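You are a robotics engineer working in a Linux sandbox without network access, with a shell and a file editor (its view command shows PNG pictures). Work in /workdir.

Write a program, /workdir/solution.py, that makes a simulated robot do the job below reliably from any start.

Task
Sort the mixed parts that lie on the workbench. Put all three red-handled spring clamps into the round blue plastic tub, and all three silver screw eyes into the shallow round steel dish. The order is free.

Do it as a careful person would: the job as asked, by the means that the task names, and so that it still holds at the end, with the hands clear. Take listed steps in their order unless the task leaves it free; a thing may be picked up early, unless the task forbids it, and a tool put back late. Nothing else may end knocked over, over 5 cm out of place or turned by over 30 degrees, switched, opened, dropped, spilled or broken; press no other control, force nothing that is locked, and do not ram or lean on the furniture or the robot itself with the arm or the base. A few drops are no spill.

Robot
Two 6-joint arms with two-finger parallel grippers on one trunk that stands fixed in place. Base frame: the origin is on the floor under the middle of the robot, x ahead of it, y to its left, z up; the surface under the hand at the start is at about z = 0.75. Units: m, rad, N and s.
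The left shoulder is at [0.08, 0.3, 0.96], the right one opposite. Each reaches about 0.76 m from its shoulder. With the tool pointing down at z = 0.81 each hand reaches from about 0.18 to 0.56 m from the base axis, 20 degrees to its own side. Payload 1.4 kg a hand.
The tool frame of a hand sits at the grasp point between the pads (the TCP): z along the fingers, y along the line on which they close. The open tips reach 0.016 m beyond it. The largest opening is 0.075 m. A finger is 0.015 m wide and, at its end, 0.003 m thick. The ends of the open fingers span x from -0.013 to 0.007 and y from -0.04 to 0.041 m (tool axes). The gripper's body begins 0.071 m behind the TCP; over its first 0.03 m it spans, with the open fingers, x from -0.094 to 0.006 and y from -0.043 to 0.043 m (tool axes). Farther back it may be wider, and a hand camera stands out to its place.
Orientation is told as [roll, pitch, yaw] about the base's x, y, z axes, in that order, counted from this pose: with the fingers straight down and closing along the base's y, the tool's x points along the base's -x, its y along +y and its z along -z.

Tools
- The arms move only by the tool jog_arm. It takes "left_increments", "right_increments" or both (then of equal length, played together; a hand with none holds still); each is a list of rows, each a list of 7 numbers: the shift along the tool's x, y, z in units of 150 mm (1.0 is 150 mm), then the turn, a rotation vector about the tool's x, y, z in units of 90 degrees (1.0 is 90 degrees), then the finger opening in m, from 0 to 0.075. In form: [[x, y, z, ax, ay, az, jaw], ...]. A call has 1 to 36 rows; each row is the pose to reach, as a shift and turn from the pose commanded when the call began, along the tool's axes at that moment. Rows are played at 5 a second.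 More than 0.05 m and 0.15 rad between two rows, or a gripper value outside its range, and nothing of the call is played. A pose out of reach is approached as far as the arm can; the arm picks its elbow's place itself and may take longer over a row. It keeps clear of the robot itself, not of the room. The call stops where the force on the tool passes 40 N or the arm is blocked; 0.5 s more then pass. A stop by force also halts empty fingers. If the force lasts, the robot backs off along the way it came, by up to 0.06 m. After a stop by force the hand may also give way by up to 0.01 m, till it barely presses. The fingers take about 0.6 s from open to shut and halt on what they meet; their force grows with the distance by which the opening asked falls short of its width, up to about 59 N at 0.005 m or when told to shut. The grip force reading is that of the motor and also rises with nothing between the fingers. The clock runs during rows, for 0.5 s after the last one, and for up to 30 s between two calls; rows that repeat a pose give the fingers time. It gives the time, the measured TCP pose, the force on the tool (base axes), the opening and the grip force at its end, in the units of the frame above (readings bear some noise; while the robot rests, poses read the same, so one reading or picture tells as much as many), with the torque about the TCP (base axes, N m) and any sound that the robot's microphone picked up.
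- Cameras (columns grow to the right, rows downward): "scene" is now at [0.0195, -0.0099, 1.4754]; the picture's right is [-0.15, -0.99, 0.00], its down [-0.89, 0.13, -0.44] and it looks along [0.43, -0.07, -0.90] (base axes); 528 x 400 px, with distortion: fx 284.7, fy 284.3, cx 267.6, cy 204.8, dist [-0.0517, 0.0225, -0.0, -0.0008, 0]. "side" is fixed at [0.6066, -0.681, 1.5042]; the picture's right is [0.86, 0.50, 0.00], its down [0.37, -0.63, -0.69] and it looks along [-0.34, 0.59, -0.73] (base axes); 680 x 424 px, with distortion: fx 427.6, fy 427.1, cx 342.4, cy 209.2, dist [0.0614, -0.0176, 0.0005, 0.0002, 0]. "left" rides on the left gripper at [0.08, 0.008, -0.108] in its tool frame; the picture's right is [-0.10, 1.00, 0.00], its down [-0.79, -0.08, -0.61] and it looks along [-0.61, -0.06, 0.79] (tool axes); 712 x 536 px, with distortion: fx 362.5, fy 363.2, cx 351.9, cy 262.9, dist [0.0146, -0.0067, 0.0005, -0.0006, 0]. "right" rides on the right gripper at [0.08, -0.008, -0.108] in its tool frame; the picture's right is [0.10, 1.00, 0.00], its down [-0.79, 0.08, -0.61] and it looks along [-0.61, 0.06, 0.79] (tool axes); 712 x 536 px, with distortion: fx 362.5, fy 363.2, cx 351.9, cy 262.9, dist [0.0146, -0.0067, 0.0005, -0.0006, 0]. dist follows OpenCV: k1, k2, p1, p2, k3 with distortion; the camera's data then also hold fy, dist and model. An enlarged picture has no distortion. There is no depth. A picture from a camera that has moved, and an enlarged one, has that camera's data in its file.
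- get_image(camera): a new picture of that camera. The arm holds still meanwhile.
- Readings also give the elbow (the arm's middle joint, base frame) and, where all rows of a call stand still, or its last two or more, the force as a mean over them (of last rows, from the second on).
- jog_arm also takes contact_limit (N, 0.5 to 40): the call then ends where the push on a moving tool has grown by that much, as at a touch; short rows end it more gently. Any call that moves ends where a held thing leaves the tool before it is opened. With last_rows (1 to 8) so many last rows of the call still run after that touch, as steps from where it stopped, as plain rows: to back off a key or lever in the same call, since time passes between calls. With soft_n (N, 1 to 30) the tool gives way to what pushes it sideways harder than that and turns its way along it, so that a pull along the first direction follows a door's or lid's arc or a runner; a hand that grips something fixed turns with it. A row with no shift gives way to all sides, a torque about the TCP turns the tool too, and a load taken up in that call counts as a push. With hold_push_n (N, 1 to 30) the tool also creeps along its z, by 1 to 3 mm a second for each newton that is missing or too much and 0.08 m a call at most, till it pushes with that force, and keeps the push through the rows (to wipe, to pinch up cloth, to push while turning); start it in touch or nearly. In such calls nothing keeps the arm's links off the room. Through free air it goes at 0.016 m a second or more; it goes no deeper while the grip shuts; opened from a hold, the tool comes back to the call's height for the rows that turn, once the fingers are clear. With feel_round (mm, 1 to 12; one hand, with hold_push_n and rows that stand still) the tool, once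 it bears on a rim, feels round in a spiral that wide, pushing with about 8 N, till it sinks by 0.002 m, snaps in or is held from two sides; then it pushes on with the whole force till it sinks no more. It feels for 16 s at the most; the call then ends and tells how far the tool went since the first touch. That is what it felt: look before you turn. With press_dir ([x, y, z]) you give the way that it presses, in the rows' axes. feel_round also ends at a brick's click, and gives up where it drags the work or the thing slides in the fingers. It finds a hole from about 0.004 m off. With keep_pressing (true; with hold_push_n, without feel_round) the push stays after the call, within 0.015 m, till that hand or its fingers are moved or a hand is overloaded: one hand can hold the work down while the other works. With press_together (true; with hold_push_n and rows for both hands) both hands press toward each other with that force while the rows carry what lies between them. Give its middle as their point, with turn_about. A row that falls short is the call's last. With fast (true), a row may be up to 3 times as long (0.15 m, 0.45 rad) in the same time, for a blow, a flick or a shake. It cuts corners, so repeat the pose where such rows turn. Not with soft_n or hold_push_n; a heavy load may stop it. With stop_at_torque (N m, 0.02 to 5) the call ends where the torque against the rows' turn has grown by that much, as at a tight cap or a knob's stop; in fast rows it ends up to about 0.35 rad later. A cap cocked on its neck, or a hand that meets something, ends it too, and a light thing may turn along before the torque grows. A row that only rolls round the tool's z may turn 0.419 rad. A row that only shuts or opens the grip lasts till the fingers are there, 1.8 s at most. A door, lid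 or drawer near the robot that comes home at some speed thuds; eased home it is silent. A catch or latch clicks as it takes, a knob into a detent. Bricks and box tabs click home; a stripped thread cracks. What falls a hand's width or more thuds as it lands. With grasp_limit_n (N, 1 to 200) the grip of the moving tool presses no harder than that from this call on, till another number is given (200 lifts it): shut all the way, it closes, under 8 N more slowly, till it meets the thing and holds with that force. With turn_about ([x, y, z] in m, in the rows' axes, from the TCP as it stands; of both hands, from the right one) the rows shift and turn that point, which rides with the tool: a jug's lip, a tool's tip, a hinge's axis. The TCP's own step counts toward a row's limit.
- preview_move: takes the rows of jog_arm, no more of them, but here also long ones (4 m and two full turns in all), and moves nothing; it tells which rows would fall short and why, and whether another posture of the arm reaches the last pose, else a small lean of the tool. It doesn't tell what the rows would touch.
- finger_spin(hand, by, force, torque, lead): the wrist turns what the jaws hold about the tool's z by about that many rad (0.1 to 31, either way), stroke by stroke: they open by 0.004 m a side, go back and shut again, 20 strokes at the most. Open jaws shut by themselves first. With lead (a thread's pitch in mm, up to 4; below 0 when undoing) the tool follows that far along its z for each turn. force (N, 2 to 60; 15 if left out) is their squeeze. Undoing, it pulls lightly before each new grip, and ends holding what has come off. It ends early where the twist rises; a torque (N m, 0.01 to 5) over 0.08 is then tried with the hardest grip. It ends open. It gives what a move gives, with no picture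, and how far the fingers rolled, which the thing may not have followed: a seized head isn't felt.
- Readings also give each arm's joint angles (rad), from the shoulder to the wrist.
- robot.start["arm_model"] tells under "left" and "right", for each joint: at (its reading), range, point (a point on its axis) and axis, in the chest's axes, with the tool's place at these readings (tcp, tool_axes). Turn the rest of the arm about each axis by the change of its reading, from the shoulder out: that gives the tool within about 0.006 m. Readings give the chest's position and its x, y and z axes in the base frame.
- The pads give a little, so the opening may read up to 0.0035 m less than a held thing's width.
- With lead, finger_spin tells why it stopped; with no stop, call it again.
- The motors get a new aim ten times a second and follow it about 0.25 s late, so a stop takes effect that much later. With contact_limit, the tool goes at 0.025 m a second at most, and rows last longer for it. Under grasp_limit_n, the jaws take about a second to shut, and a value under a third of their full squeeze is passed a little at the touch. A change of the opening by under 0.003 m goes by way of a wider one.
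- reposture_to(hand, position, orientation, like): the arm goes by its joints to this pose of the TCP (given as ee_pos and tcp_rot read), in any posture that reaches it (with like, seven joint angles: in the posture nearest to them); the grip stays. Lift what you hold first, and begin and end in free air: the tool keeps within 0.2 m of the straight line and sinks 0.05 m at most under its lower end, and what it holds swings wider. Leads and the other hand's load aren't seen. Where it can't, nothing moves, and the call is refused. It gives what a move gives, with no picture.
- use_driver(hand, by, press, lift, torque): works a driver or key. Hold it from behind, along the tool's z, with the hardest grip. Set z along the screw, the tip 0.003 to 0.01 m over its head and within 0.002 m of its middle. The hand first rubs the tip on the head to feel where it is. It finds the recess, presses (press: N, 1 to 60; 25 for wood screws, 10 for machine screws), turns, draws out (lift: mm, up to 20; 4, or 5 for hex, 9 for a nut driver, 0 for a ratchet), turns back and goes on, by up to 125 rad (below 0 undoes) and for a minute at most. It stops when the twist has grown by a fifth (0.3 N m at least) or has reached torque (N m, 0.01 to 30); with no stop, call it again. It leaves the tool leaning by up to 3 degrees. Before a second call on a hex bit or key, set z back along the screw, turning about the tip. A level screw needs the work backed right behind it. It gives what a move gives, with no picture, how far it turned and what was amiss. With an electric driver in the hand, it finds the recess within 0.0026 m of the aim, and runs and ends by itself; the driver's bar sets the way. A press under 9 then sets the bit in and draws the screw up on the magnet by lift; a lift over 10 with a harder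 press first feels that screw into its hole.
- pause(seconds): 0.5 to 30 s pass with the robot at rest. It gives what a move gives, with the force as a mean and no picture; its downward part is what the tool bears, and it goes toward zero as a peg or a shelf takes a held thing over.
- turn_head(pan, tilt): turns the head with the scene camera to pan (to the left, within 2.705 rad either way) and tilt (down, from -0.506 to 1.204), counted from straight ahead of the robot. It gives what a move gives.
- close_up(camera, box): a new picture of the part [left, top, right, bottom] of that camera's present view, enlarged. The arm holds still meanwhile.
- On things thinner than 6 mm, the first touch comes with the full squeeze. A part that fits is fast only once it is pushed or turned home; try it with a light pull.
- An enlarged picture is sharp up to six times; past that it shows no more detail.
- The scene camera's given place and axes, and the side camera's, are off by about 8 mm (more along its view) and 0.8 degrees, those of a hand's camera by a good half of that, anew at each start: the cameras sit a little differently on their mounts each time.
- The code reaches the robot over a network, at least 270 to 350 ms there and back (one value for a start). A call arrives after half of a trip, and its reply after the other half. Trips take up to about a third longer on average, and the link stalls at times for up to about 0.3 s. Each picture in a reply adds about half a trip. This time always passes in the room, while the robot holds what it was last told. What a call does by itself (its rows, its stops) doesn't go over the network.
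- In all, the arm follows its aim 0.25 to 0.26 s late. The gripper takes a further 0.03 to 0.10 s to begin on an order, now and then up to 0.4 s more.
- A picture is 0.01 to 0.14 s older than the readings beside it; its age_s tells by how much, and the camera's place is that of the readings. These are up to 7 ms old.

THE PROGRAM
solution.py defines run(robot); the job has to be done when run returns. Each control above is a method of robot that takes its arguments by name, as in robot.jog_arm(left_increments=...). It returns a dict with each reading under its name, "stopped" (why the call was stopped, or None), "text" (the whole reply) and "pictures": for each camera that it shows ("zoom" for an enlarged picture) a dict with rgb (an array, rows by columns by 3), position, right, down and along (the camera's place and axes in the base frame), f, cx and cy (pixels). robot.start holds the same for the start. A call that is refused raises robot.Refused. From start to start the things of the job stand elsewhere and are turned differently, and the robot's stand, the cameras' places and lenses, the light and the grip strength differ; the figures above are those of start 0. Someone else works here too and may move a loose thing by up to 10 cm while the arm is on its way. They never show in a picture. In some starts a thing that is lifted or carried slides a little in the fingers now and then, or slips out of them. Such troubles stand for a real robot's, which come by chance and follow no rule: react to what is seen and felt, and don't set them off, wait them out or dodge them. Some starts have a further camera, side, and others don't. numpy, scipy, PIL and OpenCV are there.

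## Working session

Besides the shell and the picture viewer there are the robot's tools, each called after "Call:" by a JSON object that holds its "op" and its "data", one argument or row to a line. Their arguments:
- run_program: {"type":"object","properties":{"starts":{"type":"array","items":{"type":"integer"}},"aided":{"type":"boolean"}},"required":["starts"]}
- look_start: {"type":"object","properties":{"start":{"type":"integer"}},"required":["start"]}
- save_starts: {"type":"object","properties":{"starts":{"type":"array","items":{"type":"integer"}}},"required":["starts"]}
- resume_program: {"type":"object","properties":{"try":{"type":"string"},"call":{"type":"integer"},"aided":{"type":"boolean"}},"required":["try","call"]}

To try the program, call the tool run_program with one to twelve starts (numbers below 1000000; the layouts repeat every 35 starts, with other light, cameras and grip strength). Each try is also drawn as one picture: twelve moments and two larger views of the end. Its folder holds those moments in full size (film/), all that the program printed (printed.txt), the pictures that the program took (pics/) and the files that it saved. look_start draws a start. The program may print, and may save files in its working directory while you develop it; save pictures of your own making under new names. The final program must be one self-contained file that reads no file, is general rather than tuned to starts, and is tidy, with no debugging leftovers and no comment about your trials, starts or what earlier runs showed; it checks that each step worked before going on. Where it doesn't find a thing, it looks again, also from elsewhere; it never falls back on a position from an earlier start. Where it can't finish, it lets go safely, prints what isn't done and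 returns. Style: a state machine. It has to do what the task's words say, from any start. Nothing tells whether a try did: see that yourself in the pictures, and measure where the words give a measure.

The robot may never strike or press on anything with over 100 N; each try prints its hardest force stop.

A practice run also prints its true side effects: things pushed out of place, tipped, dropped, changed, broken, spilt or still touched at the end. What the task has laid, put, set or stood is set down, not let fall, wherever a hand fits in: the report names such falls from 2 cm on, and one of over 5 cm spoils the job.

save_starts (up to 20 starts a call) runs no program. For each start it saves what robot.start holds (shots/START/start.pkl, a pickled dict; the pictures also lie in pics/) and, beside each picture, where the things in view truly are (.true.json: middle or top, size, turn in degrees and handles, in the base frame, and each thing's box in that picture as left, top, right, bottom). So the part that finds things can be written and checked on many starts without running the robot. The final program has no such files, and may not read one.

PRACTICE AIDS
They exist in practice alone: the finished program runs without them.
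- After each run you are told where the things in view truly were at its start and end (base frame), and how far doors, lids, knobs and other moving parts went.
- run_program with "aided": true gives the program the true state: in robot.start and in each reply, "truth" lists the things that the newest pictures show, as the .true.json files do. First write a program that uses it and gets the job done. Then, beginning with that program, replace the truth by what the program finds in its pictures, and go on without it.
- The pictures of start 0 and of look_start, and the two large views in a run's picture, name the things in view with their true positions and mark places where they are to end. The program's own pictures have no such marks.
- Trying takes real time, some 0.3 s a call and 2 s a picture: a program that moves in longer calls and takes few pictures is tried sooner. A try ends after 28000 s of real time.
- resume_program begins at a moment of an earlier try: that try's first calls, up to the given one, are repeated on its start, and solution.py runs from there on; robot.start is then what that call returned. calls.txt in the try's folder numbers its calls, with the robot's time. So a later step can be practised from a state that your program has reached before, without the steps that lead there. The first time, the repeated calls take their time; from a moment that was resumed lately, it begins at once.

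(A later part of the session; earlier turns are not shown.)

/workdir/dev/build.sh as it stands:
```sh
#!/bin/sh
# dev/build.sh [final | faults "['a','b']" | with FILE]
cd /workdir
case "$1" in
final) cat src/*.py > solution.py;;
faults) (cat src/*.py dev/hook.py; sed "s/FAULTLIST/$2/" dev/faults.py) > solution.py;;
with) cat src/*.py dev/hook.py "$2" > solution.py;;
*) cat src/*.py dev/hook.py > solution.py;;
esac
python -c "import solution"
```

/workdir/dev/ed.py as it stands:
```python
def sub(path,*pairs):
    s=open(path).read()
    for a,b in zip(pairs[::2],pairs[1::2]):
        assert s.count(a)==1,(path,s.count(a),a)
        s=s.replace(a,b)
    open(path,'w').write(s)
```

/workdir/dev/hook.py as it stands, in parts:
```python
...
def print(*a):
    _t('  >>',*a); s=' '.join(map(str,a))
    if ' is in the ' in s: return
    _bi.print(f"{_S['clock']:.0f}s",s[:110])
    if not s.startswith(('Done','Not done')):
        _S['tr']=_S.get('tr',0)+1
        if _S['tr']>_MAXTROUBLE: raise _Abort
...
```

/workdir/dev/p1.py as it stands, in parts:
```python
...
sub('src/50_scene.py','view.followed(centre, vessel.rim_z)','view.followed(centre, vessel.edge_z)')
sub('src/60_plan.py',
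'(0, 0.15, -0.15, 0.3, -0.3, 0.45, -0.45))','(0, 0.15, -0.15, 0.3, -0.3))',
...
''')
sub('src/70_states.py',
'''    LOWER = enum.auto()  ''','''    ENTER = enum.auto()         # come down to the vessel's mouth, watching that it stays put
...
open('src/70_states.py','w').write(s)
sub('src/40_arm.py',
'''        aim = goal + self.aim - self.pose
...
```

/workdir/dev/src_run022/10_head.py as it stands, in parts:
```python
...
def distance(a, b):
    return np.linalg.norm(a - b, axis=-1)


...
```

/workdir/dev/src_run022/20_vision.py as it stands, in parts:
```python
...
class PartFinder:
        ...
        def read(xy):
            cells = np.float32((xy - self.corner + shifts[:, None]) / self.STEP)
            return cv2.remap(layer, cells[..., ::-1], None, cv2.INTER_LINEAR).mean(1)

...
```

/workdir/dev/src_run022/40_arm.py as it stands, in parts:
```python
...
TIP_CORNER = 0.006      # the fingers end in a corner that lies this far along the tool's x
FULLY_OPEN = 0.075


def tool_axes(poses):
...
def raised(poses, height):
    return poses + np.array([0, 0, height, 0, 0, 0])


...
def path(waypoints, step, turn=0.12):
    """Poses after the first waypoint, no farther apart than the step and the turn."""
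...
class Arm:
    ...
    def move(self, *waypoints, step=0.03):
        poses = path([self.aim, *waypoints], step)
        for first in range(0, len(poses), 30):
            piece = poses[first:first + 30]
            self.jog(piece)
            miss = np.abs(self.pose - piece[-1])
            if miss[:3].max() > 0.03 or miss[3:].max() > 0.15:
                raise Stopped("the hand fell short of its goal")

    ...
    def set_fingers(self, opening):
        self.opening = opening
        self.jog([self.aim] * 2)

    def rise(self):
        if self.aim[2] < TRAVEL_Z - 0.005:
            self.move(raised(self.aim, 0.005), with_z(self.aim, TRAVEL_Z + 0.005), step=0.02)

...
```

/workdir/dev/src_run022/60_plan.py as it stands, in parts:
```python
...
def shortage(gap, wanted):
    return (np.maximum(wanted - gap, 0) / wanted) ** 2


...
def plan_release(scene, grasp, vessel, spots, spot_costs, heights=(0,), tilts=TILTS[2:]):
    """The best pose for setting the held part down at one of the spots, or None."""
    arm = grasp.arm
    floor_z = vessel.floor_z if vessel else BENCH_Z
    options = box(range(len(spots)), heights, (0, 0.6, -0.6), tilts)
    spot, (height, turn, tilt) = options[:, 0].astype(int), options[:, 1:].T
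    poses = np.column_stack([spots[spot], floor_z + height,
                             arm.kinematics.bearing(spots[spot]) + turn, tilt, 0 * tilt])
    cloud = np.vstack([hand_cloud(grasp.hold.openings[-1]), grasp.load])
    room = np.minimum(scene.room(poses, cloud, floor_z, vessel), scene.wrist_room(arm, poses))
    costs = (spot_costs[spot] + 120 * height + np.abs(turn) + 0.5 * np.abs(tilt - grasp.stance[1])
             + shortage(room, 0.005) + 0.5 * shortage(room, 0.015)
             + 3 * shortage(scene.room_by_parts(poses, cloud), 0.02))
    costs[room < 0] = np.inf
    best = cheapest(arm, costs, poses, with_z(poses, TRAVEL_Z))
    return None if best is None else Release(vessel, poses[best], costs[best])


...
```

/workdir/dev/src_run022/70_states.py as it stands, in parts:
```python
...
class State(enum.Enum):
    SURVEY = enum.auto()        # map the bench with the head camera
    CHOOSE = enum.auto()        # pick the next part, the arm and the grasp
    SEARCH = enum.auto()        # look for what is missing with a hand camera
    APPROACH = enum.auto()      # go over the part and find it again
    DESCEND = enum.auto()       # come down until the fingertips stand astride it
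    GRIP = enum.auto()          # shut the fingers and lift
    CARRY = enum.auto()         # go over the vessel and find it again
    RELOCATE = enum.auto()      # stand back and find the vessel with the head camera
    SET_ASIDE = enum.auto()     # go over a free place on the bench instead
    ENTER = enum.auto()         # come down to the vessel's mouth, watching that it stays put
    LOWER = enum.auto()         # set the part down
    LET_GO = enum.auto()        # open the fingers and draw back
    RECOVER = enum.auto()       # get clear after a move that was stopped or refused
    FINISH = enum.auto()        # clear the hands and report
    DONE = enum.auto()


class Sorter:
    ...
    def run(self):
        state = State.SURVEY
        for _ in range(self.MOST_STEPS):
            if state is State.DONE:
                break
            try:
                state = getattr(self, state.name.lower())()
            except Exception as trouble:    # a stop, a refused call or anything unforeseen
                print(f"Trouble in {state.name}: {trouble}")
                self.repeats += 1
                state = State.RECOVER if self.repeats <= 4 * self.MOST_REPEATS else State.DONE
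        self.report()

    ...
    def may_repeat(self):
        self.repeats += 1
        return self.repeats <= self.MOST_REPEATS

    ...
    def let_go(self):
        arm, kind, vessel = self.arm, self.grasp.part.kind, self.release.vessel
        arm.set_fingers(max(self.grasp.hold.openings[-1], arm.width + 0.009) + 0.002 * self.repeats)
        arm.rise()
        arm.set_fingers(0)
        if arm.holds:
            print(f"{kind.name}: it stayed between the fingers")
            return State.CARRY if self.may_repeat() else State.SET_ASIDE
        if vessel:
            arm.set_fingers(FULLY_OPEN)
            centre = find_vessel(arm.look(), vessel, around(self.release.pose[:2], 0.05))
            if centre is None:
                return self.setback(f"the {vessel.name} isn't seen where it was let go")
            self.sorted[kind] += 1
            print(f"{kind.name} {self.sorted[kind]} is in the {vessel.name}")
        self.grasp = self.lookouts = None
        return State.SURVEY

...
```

```bash
cd /workdir && dev/build.sh final; grep -n "" runs/023_start97/trace.txt | awk -F: '{ $1=""; print }' | sed -n '/== choose t=6/,/== survey t=1[0-9][0-9]/p' | cut -c1-260 | head -70
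```

```text
 == choose t=65 right pose [130 -550 979]/-1.30 0.01 -0.00 aim [130 -550 980]/-1.30 0.00 0.00 herr 2.4
      plan_grasp ('r', 'w eye[326 57]y-2.19 s1.07', ('h0', '[319 47 752]/0.95 0.34 0.00', [3.14, 0.34, 0.0], 0.036, 0.03)) 0.3s
      plan_release ('[496 141 763]/0.79 0.70 0.00', 0.21) 0.4s
      plan_grasp ('l', 'w eye[326 57]y-2.19 s1.07', ('h0', '[319 46 751]/0.95 0.22 0.00', [3.14, 0.22, 0.0], 0.036, 0.27)) 0.2s
      plan_release ('[498 151 763]/-0.33 0.22 0.00', 0.0) 0.8s
 == approach t=65 right pose [130 -550 979]/-1.30 0.01 -0.00 aim [130 -550 980]/-1.30 0.00 0.00 herr 2.4
   41 74.2 rep r n0 [321 -301 942]/-0.00 0.10 0.00 F [3 1 1] w75.0   
   42 preview_move  log#59 {'every row is in reach'  ''}
   43 77.5 jog r n11 [293 11 879]/0.94 0.34 -0.00 F [-4 -6 -2] w75.0   
   44 get_image right log#61 
      find_parts w eye[320 61]y-2.19 s1.10 0.2s
      find_vessel ('tub', None) 0.0s
      find_vessel ('dish', '[493 118 800]') 0.0s
      plan_grasp ('r', 'w eye[320 61]y-2.19 s1.10', ('h0', '[313 51 752]/0.95 0.34 0.00', [3.14, 0.34, 0.0], 0.036, 0.03)) 0.3s
 == descend t=78 right pose [293 12 877]/0.95 0.34 -0.00 aim [294 12 875]/0.95 0.34 0.00 herr 2.4
   45 79.5 jog r n1 [287 16 879]/0.96 0.34 0.00 F [-0 -1 4] w36.1   
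   46 get_image right log#66 
      find_vessel ('tub', None) 0.0s
      find_vessel ('dish', '[496 125 793]') 0.0s
   47 83.1 jog r n11 [311 49 787]/0.96 0.34 0.00 F [-2 -3 -1] w36.1   
   48 get_image right log#70 
      track_part w eye[320 56]y-2.19 s1.05 0.0s
   49 84.8 jog r n2 [313 48 784]/0.95 0.34 0.00 F [0 1 1] w36.1   
   50 89.2 jog r n18 [315 50 754]/0.95 0.36 0.00 F [-0 -1 7] w36.1 {'hold_push_n'  4}  
   51 get_image right log#74 
      track_part w eye[320 54]y-2.22 s0.86 0.0s
 == grip t=89 right pose [314 51 752]/0.95 0.35 -0.00 aim [315 47 742]/0.95 0.35 0.00 herr 2.4
   52 91.0 jog r n2 [310 55 754]/0.96 0.36 0.03 F [-1 -2 6] w4.9   
   53 93.5 jog r n8 [312 45 866]/0.93 0.32 0.00 F [-4 -5 -2] w4.9   
 == carry t=94 right pose [312 45 864]/0.93 0.32 0.00 aim [315 47 875]/0.92 0.34 0.00 herr 2.4
      plan_release ('[477 130 763]/0.80 0.58 0.00', 0.15) 0.9s
   54 96.7 jog r n7 [476 131 878]/0.80 0.59 0.00 F [-3 -2 0] w4.9   
   55 get_image right log#79 
      find_vessel ('dish', '[507 132 792]') 0.0s
      plan_release ('[495 145 763]/0.80 0.70 0.00', 0.21) 1.5s
 == enter t=97 right pose [476 132 876]/0.81 0.59 -0.00 aim [477 130 875]/0.80 0.58 0.00 herr 2.5
   56 100.1 jog r n3 [492 144 866]/0.80 0.68 0.00 F [-2 -1 0] w4.9   
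   57 get_image right log#82 
      fit_rim [507 132] [509 134 793]
   58 103.2 jog r n9 [494 146 815]/0.80 0.71 0.00 F [0 -0 2] w4.9   
   59 get_image right log#84 
      fit_rim [509 134] [506 133 793]
 == lower t=103 right pose [493 147 812]/0.80 0.71 -0.00 aim [495 145 807]/0.80 0.70 0.00 herr 3.5
   60 105.6 jog r n6 [496 145 785]/0.80 0.70 0.00 F [-5 -5 2] w4.9   
   61 109.2 jog r n14 [503 152 781]/0.80 0.75 0.00 F [-2 -2 6] w4.9 {'hold_push_n'  4}  
 == let_go t=109 right pose [503 152 778]/0.80 0.75 0.00 aim [496 144 768]/0.79 0.69 0.00 herr 3.5
   62 110.6 jog r n2 [501 153 773]/0.80 0.74 0.01 F [-1 -1 3] w13.9   
   63 112.8 jog r n7 [493 143 851]/0.80 0.68 0.01 F [-1 -1 -3] w13.9   
   >> Trouble in LET_GO  the hand fell short of its goal
 == recover t=113 right pose [493 143 847]/0.80 0.68 0.01 aim [496 144 880]/0.79 0.69 0.00 herr 3.5
   >> screw eye  the try was broken off
 == survey t=113 right pose [493 143 847]/0.80 0.68 0.01 aim [496 144 880]/0.79 0.69 0.00 herr 3.5
```

```bash
cd /workdir && cat > dev/lag.py <<'E'
import re,glob,numpy as np
rows=[]
for f in sorted(glob.glob('runs/0[12][3-9]_*/trace.txt')+glob.glob('runs/02[0-3]_*/trace.txt')):
    L=open(f).read().split('\n'); st=None
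    for i,l in enumerate(L):
        m=re.match(r'== (\w+) t=\d+ (\w+) pose',l)
        if m: st=m[1]; k=0; hand=m[2]; he=float(l.split('herr')[1]); continue
        m=re.match(r'\s+\d+ [\d.]+ jog (\w) n(\d+) \[(\S+) (\S+) (\S+)\]/(\S+) (\S+)',l)
        if m and st in('let_go','grip') and int(m[2])>=5 and 'hold_push' not in l:
            x,y,z=map(float,m.group(3,4,5)); r=np.hypot(x-80,y-(300 if m[1]=='l' else -300))
            if z>820: rows.append((st,r,(880 if st=='let_go' else 875)-(z-he),float(m[7]),f[5:16]))
for st in('grip','let_go'):
    R=[r for r in rows if r[0]==st]
    for lo,hi in((0,300),(300,400),(400,450),(450,500),(500,550),(550,700)):
        v=np.array([r[2] for r in R if lo<=r[1]<hi])
        if len(v): print(st,lo,hi,len(v),np.percentile(v,[0,50,90,100]).round(0))
print(sorted([(round(r[2]),r[0],round(r[1]),r[3],r[4]) for r in rows])[-12:])
E
python dev/lag.py
```

```text
grip 0 300 59 [-3.  3.  5.  9.]
grip 300 400 81 [ 2.  9. 12. 16.]
grip 400 450 33 [ 6. 13. 17. 46.]
grip 450 500 3 [11. 17. 18. 19.]
grip 500 550 2 [ 8. 25. 39. 42.]
let_go 0 300 1 [4. 4. 4. 4.]
let_go 300 400 37 [-2. 10. 13. 14.]
let_go 400 450 61 [ 3. 12. 16. 19.]
let_go 450 500 52 [ 8. 16. 18. 20.]
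let_go 500 550 17 [12. 19. 24. 27.]
let_go 550 700 5 [25. 27. 32. 32.]
[(22, 'let_go', 505, 0.31, '014_start11'), (22, 'let_go', 514, 0.31, '014_start12'), (22, 'let_go', 532, 0.43, '015_start36'), (25, 'let_go', 558, 0.56, '015_start35'), (25, 'let_go', 605, 0.67, '019_start27'), (26, 'let_go', 532, 0.43, '013_start2/'), (27, 'let_go', 547, 0.43, '013_start2/'), (27, 'let_go', 564, 0.55, '013_start2/'), (32, 'let_go', 606, 0.68, '023_start97'), (32, 'let_go', 606, 0.68, '023_start97'), (42, 'grip', 522, 0.23, '021_start57'), (46, 'grip', 403, 0.08, '015_start35')]
```

```bash
cd /workdir && cat dev/ed.py && python - <<'E'
import sys; sys.path.insert(0,'dev')
from ed import sub
sub('src/40_arm.py','''            miss = np.abs(self.pose - piece[-1])
            if miss[:3].max() > 0.03 or miss[3:].max() > 0.15:
''','''            miss = np.abs(raised(self.pose, SAG) - piece[-1])
            if np.any(miss > (0.03, 0.03, 0.03 + SAG, 0.15, 0.15, 0.15)):
''')
sub('src/40_arm.py','''FULLY_OPEN = 0.075
''','''FULLY_OPEN = 0.075
SAG = 0.008             # the soft joints let the hand hang about this far below its aim
''')
sub('src/60_plan.py','''             + shortage(room, 0.005) + 0.5 * shortage(room, 0.015)
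''','''             + 4 * np.maximum(distance(spots[spot], arm.kinematics.base) - 0.5, 0)
             + shortage(room, 0.005) + 0.5 * shortage(room, 0.015)
''')
sub('src/70_states.py','''    LET_GO = enum.auto()        # open the fingers and draw back
''','''    LET_GO = enum.auto()        # open the fingers
    WITHDRAW = enum.auto()      # draw back and check that the part has stayed behind
''')
sub('src/70_states.py','''                self.repeats += 1
                state = State.RECOVER if self.repeats <= 4 * self.MOST_REPEATS else State.DONE
''','''                if not (self.may_repeat() and state is State.WITHDRAW):
                    state = State.RECOVER if self.repeats <= 4 * self.MOST_REPEATS else State.DONE
''')
sub('src/70_states.py','''        arm, kind, vessel = self.arm, self.grasp.part.kind, self.release.vessel
        arm.set_fingers(max(self.grasp.hold.openings[-1], arm.width + 0.009) + 0.002 * self.repeats)
        arm.rise()
''','''        clear = max(self.grasp.hold.openings[-1], self.arm.width + 0.009)
        self.arm.set_fingers(clear + 0.002 * self.repeats)
        return State.WITHDRAW

    def withdraw(self):
        arm, kind, vessel = self.arm, self.grasp.part.kind, self.release.vessel
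        arm.rise()
''')
E
awk 'length > 100 {print FILENAME": "FNR}' src/*.py; dev/build.sh final; diff -r dev/src_run022 src; cat src/20_vision.py src/30_mount.py
```

```text
def sub(path,*pairs):
    s=open(path).read()
    for a,b in zip(pairs[::2],pairs[1::2]):
        assert s.count(a)==1,(path,s.count(a),a)
        s=s.replace(a,b)
    open(path,'w').write(s)
diff -r dev/src_run022/40_arm.py src/40_arm.py
9a10
> SAG = 0.008             # the soft joints let the hand hang about this far below its aim
201,202c202,203
<             miss = np.abs(self.pose - piece[-1])
<             if miss[:3].max() > 0.03 or miss[3:].max() > 0.15:
---
>             miss = np.abs(raised(self.pose, SAG) - piece[-1])
>             if np.any(miss > (0.03, 0.03, 0.03 + SAG, 0.15, 0.15, 0.15)):
diff -r dev/src_run022/60_plan.py src/60_plan.py
136a137
>              + 4 * np.maximum(distance(spots[spot], arm.kinematics.base) - 0.5, 0)
diff -r dev/src_run022/70_states.py src/70_states.py
17c17,18
<     LET_GO = enum.auto()        # open the fingers and draw back
---
>     LET_GO = enum.auto()        # open the fingers
>     WITHDRAW = enum.auto()      # draw back and check that the part has stayed behind
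52,53c53,54
<                 self.repeats += 1
<                 state = State.RECOVER if self.repeats <= 4 * self.MOST_REPEATS else State.DONE
---
>                 if not (self.may_repeat() and state is State.WITHDRAW):
>                     state = State.RECOVER if self.repeats <= 4 * self.MOST_REPEATS else State.DONE
354a356,360
>         clear = max(self.grasp.hold.openings[-1], self.arm.width + 0.009)
>         self.arm.set_fingers(clear + 0.002 * self.repeats)
>         return State.WITHDRAW
> 
>     def withdraw(self):
356d361
<         arm.set_fingers(max(self.grasp.hold.openings[-1], arm.width + 0.009) + 0.002 * self.repeats)
# ----------------------------------------------------------------------------------------------
# Finding things in pictures
# ----------------------------------------------------------------------------------------------

def grid(area, step):
    """Cell centres of a level area ((x from, to), (y from, to)); rows run along x."""
    return np.stack(np.meshgrid(*(np.arange(*span, step) for span in area), indexing="ij"), -1)


def around(xy, reach):
    return tuple((value - reach, value + reach) for value in xy)


def disc(radius):
    size = 2 * round(radius) + 1
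    return cv2.getStructuringElement(cv2.MORPH_ELLIPSE, (size, size))


class Camera:
    """The geometry of one picture."""

    def __init__(self, picture):
        self.origin = np.array(picture["position"], float)
        self.axes = np.column_stack([picture[name] for name in ("right", "down", "along")])
        self.focal = np.array([picture["f"], picture.get("fy", picture["f"])])
        self.centre = np.array([picture["cx"], picture["cy"]])
        self.dist = np.array(picture.get("dist", np.zeros(5)), float)
        self.size = np.array(picture["rgb"].shape[1::-1])

    def pixels(self, points):
        local = (np.asarray(points) - self.origin) @ self.axes
        xy = np.clip(local[..., :2] / np.maximum(local[..., 2:], 1e-3), -1.6, 1.6)
        if self.dist.any():
            k1, k2, p1, p2 = self.dist[:4]
            r2 = (xy ** 2).sum(-1, keepdims=True)
            xy = (xy * (1 + k1 * r2 + k2 * r2 ** 2) + 2 * xy.prod(-1, keepdims=True) * [p1, p2]
                  + (r2 + 2 * xy ** 2) * [p2, p1])
        return xy * self.focal + self.centre

    def followed(self, points, z):
        """Where (x, y) the lines of sight through these points cross the height z."""
        sights = points - self.origin
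        return self.origin[:2] + sights[..., :2] * (z - self.origin[2]) / sights[..., 2:]

    def rays(self, pixels):
        """Directions, in the camera's own axes, in which these pixels look."""
        xy = (np.asarray(pixels, float) - self.centre) / self.focal
        xy = cv2.undistortPoints(xy.reshape(-1, 1, 2), np.eye(3), self.dist).reshape(-1, 2)
        return at_height(xy, 1.0)


class View(Camera):
    """A picture with colour measures relative to the bench's wood."""

    def __init__(self, picture):
        super().__init__(picture)
        rgb = cv2.GaussianBlur(picture["rgb"].astype(np.float32), (0, 0), 0.7)
        red, green, blue = cv2.split(rgb)
        self.light = red
        self.saturation = (red - blue) / (red + 6)
        wood = (self.saturation > 0.45) & (red > 45) & (green > 0.45 * red) & (green < 0.9 * red)
        level, hue = 140.0, 0.9
        if wood.sum() > 500:
            level = float(np.median(red[wood]))
            hue = float(np.percentile((red - green)[wood] / np.maximum(green - blue, 1)[wood], 65))
        # Warmth is high on wood and foam, in shade or sheen, and about zero on anything grey.
        self.warmth = (red - blue) / np.sqrt((red + 6) * level)
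        # Redness is zero on wood and on grey, and high on the handles.
        self.redness = (red - green - hue * (green - blue)) / (red + 0.15 * level)
        self.yellowness = np.arctan2(green - blue, red - green)
        self.hidden = np.array(picture.get("blank", np.zeros(red.shape)), np.uint8)

    def sample(self, layer, points):
        """The layer's values where these points appear; NaN where they are out of sight."""
        uv = self.pixels(points).astype(np.float32)
        flat = uv if uv.ndim == 3 else uv.reshape(1, -1, 2)
        values = cv2.remap(layer, flat, None, cv2.INTER_LINEAR, borderValue=np.nan)
        values[cv2.remap(self.hidden, flat, None, cv2.INTER_NEAREST) > 0] = np.nan
        return values.reshape(uv.shape[:-1])

    def without(self, points, margin=0):
        """The same view with the outline of a convex body marked as out of sight."""
        view = copy.copy(self)
        hull = cv2.convexHull(self.pixels(points).round().astype(np.int32))
        view.hidden = cv2.fillConvexPoly(self.hidden.copy(), hull, 1)
        if margin:
            cv2.polylines(view.hidden, [hull], True, 1, 2 * margin)
        return view


def joined_picture(tiles):
    """Joins pictures taken from one place into one that looks straight down on the bench."""
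    step = 0.001
    cells = at_height(grid(WORK_AREA, step), BENCH_Z)
    total, weights = 0, 0
    for tile in tiles:
        camera = Camera(tile)
        uv = camera.pixels(cells).astype(np.float32)
        weight = np.clip(np.minimum(uv, camera.size - 1 - uv).min(-1, keepdims=True) - 1, 0, 30)
        total = total + weight * cv2.remap(tile["rgb"], uv, None, cv2.INTER_CUBIC)
        weights = weights + weight
    cy, cx, _ = (camera.origin - cells[0, 0]) / step
    return {"rgb": total / np.maximum(weights, 1e-6), "blank": weights[..., 0] == 0,
            "position": camera.origin, "right": (0, 1, 0), "down": (1, 0, 0), "along": (0, 0, -1),
            "f": (camera.origin[2] - BENCH_Z) / step, "cx": cx, "cy": cy}


class PartFinder:
    """Matches the shapes of one kind of part against a view, seen from above at height z."""

    STEP = 0.001

    def __init__(self, view, kind, area, z):
        self.view, self.kind, self.z = view, kind, z
        self.plane = z + kind.height / 2
        self.corner = np.array([span[0] for span in area])
        self.evidence = self.weigh(at_height(grid(area, self.STEP), self.plane))
        self.coarse, self.fine = (cv2.GaussianBlur(self.evidence, (0, 0), sigma)
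                                  for sigma in (1.8, 0.8))

    def weigh(self, cells):
        """About 1 on thin red things (for clamps) or thin grey things (for eyes), else 0."""
        view, step = self.view, self.STEP
        layer = view.sample(view.redness if self.kind is CLAMP else view.warmth, cells)
        unseen = np.isnan(layer)
        layer[unseen] = 0
        if self.kind is CLAMP:
            ground = cv2.morphologyEx(cv2.GaussianBlur(layer, (0, 0), 0.002 / step),
                                      cv2.MORPH_OPEN, disc(0.016 / step))
            evidence = (layer - np.maximum(ground, -0.03) - 0.08) / 0.22
        else:
            ground = cv2.morphologyEx(layer, cv2.MORPH_CLOSE, disc(0.007 / step))
            evidence = ((ground - layer) / np.maximum(ground, 0.3) - 0.1) / 0.55
        return np.where(unseen, np.float32(0), np.clip(evidence, 0, 1.2))

    def pattern(self, part):
        """Where the part's strokes would show, and a fringe around them where it wouldn't."""
        strokes = [self.view.followed(part.place(stroke), self.plane)
                   for stroke in part.shape.strokes]
        points = np.vstack(strokes)
        fringe = (points[::3, None] + part.shape.halo * heading(np.arange(7) * 0.9)).reshape(-1, 2)
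        clear = cKDTree(points).query(fringe)[0] > 0.85 * part.shape.halo
        return [*strokes, fringe[clear]]

    def scores(self, layer, pattern, shifts):
        def read(xy):
            cells = np.float32((xy - self.corner + shifts[:, None]) / self.STEP)
            return cv2.remap(layer, cells[..., ::-1], None, cv2.INTER_LINEAR).mean(1)

        *strokes, fringe = map(read, pattern)
        return 0.6 * np.mean(strokes, 0) + 0.4 * np.min(strokes, 0) - 1.3 * fringe

    def best_match(self, shape, xy, yaws, reach):
        """The best place for the shape within reach of xy, starting from one of the yaws."""
        shifts = grid(around((0, 0), reach + 1e-6), 0.003).reshape(-1, 2)
        guesses = [Part(self.kind, shape, xy, yaw, self.z) for yaw in yaws]
        table = np.array([self.scores(self.coarse, self.pattern(guess), shifts)
                          for guess in guesses])
        row, column = np.unravel_index(table.argmax(), table.shape)
        part = replace(guesses[row], xy=xy + shifts[column])
        pattern = self.pattern(part)

        def misfit(change):
            moved = [part.xy + turned(points - part.xy, change[2]) for points in pattern]
            return -self.scores(self.fine, moved, change[None, :2])[0]

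        simplex = np.vstack([np.zeros(3), np.diag([0.002, 0.002, 0.07])])
        fit = minimize(misfit, np.zeros(3), method="Nelder-Mead",
                       options={"initial_simplex": simplex, "xatol": 1e-3, "fatol": 2e-3})
        return replace(part, xy=part.xy + fit.x[:2], yaw=wrap(part.yaw + fit.x[2]), score=-fit.fun)

    def all_matches(self):
        mass = cv2.GaussianBlur(np.where(self.evidence > 0.35, self.evidence, 0), (0, 0),
                                0.01 / self.STEP)
        peaks = np.argwhere((mass == ndimage.maximum_filter(mass, 15)) & (mass > 0.045))
        yaws = np.radians(np.arange(0, 360, 8))
        usual, *others = self.kind.shapes
        for cell in sorted(peaks, key=lambda cell: -mass[tuple(cell)])[:14]:
            seed = self.corner + cell * self.STEP
            matches = [self.best_match(usual, seed, yaws, 0.03)]
            if matches[0].score < 0.7:
                matches += [self.best_match(shape, seed, yaws, 0.03) for shape in others]
            yield max(matches, key=lambda part: part.score - 0.1 * (part.shape is not usual))


def find_parts(view, kind, area, z=BENCH_Z):
    """The parts of one kind that lie in the area at height z, best match first."""
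    matches = PartFinder(view, kind, area, z).all_matches()
    return distinct([part for part in matches if part.score > kind.scores[0]])


def track_part(view, part, reach):
    """The part as the view shows it, given that it lies much as before; None if it's gone."""
    finder = PartFinder(view, part.kind, around(part.xy, reach + 0.06), part.z)
    seen = finder.best_match(part.shape, part.xy, part.yaw + np.linspace(-0.28, 0.28, 5), reach)
    return seen if seen.score > part.kind.scores[0] else None


def distinct(parts):
    """Keeps the best of any matches that claim the same piece."""
    kept = []
    for part in sorted(parts, key=lambda part: -part.score):
        shared = [np.mean(distance(part.points[:, None, :2], other.points[:, :2]).min(1) < 0.004)
                  for other in kept]
        if max(shared, default=0) < 0.3:
            kept.append(part)
    return kept


def rim_edge(view, vessel, centre, search):
    """Points on the outer edge of a rim that is expected about this centre (x, y, z)."""
    step = 0.0004
    radii = vessel.radius + np.arange(-search - 0.005, search + 0.005, step)
    spokes = heading(np.linspace(0, 2 * np.pi, 120, endpoint=False))
    points = centre + at_height(spokes[:, None] * radii[:, None], 0)
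    profiles = view.sample(view.saturation if vessel is TUB else view.warmth, points)
    slopes = ndimage.gaussian_filter1d(profiles, 0.0006 / step, axis=1, order=1) / step
    edge = []
    for spoke, profile, slope in zip(points, profiles, slopes):
        if np.isnan(slope).any():
            continue
        first, last = 5, len(radii) - 5
        if vessel is TUB:
            # The lip is bluer than anything beside it; its edge is the first rise outside it.
            first = ndimage.uniform_filter1d(profile, 7)[:last].argmin()
            last = first + round(0.007 / step)
        index = first + slope[first:last].argmax()
        if slope[index] > 35:
            edge.append(spoke[index])
    return np.reshape(edge, (-1, 3))


def fit_rim(view, vessel, xy):
    """The centre (x, y, z) of the vessel's rim near xy, or None if it isn't there."""
    def misfit(centre):
        return distance(view.followed(edge, centre[2]), centre[:2]) - vessel.radius

    centre = np.r_[xy, vessel.edge_z]
    for search in (0.010, 0.004):
        edge = rim_edge(view, vessel, centre, search)
        if len(edge) < 40:
            return None
        centre = least_squares(
            lambda c: np.r_[misfit(c) / 0.001, (c[2] - vessel.edge_z) / 0.005],
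            centre, loss="cauchy", x_scale=0.001).x
    on_rim = edge[np.abs(misfit(centre)) < 0.002]
    if len(on_rim) < max(40, 0.5 * len(edge)):
        return None
    lip, wall = (view.sample(view.saturation, centre + (on_rim - centre) * share)
                 for share in (0.96, 0.75))
    blueness = np.median(np.nan_to_num(wall - lip))
    right_colour = blueness > 0.07 if vessel is TUB else blueness < 0.11
    right_size = abs(centre[2] - vessel.edge_z) < 0.012 + 0.06 * (view.origin[2] - vessel.rim_z)
    return centre if right_colour and right_size else None


def find_vessel(view, vessel, area):
    """Looks for a grey disc of the vessel's size, with a blue lip if it is the tub."""
    step = 0.002
    margin = vessel.radius + 0.02
    cells = grid([(low - margin, high + margin) for low, high in area], step)
    points = at_height(cells, vessel.edge_z)
    grey = np.nan_to_num(np.clip((0.3 - view.sample(view.warmth, points)) / 0.12, -1, 1))
    radius = np.linalg.norm(grid(around((0, 0), margin), step) + step / 2, axis=-1)
    inside = (radius < vessel.radius - 0.003) & (radius > vessel.radius * 0.6)
    outside = (radius > vessel.radius + 0.003) & (radius < vessel.radius + 0.016)
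    kernel = (inside / inside.sum() - outside / outside.sum()).astype(np.float32)
    match = cv2.filter2D(grey, -1, kernel, borderType=cv2.BORDER_CONSTANT)
    peaks = np.argwhere((match == ndimage.maximum_filter(match, 21)) & (match > 0.5))
    for cell in sorted(peaks, key=lambda cell: -match[tuple(cell)])[:4]:
        centre = fit_rim(view, vessel, cells[tuple(cell)])
        if centre is not None:
            return centre
    return None


def find_fingertip(view, expected, side):
    """The pixel at the point of the dark wedge near the expected pixel, or None."""
    inside = [(0, 4), (1, 8), (2, 13), (4, 20)]
    outside = [(-3, -4), (0, -4), (3, -4), (10, 3), (13, 8), (17, 14), (-9, 4), (-11, 10),
               (-13, 18)]
    reach = 34
    u, v = expected.round().astype(int)

    def probes(offsets):
        return np.array([view.light[v + dv - reach:v + dv + reach,
                                    u + side * du - reach:u + side * du + reach]
                         for du, dv in offsets]) + 5

    dark, bright = probes(inside).max(0), probes(outside).min(0)
    row, column = np.unravel_index((bright / dark).argmax(), dark.shape)
    if bright[row, column] < 1.6 * dark[row, column]:
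        return None
    level = (bright[row, column] + dark[row, column]) / 2 - 5
    u, v, zoom = u + column - reach, v + row - reach, 4
    patch = cv2.resize(view.light[v - 8:v + 12, u - 12:u + 12], None, fx=zoom, fy=zoom,
                       interpolation=cv2.INTER_CUBIC)
    labels, _ = ndimage.label(patch < level)
    rows, columns = np.nonzero((labels == labels[12 * zoom, 12 * zoom]) & (labels > 0))
    if len(rows) == 0 or rows.min() == 0:
        return None
    point = np.array([columns[rows < rows.min() + 2.5 * zoom].mean(), rows.min() - 0.5])
    return (point + 0.5) / zoom - 0.5 + (u - 12, v - 8)


class CameraMount:
    """Where a hand camera really sits, learnt from where it sees the fingertips."""

    def __init__(self, view, pose):
        axes = tool_axes(pose)
        self.origin, self.axes = (view.origin - pose[:3]) @ axes, axes.T @ view.axes
        self.shift, self.turn = np.zeros(3), np.eye(3)
        self.sightings = []

    def hand_pose(self, view):
        """The hand's pose as it was read when the picture was taken."""
        axes = view.axes @ self.axes.T
        return pose_of(view.origin - axes @ (self.origin + [0, 0, TIP_BEYOND_TCP]), axes)

    def learn(self, view, pose, opening):
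        for side in (-1, 1):
            tip = np.array([[TIP_CORNER, side * (opening / 2 + 0.0012), 0]])
            pixel = find_fingertip(view, view.pixels(carried(tip, pose))[0], side)
            if pixel is not None:
                self.sightings.append((tip[0] - self.origin, view.rays(pixel)[0, :2]))
        if not self.sightings:
            return
        tips, seen = map(np.array, zip(*self.sightings))

        def misfit(p):
            local = (tips - p[:3]) @ rotation(p[3:]) @ self.axes
            return np.r_[(local[:, :2] / local[:, 2:] - seen).ravel() / 0.002, p / 0.008]

        fit = least_squares(misfit, np.zeros(6), loss="soft_l1", x_scale=0.001)
        self.shift, self.turn = fit.x[:3], rotation(fit.x[3:])

    def correct(self, view, pose):
        axes = tool_axes(pose)
        view.origin = view.origin + axes @ self.shift
        view.axes = axes @ self.turn @ axes.T @ view.axes
```

```bash
cd /workdir && cat src/*.py | cmp - solution.py && rm -rf dev/src_run024 && cp -r src dev/src_run024
```

```text
(no output)
```

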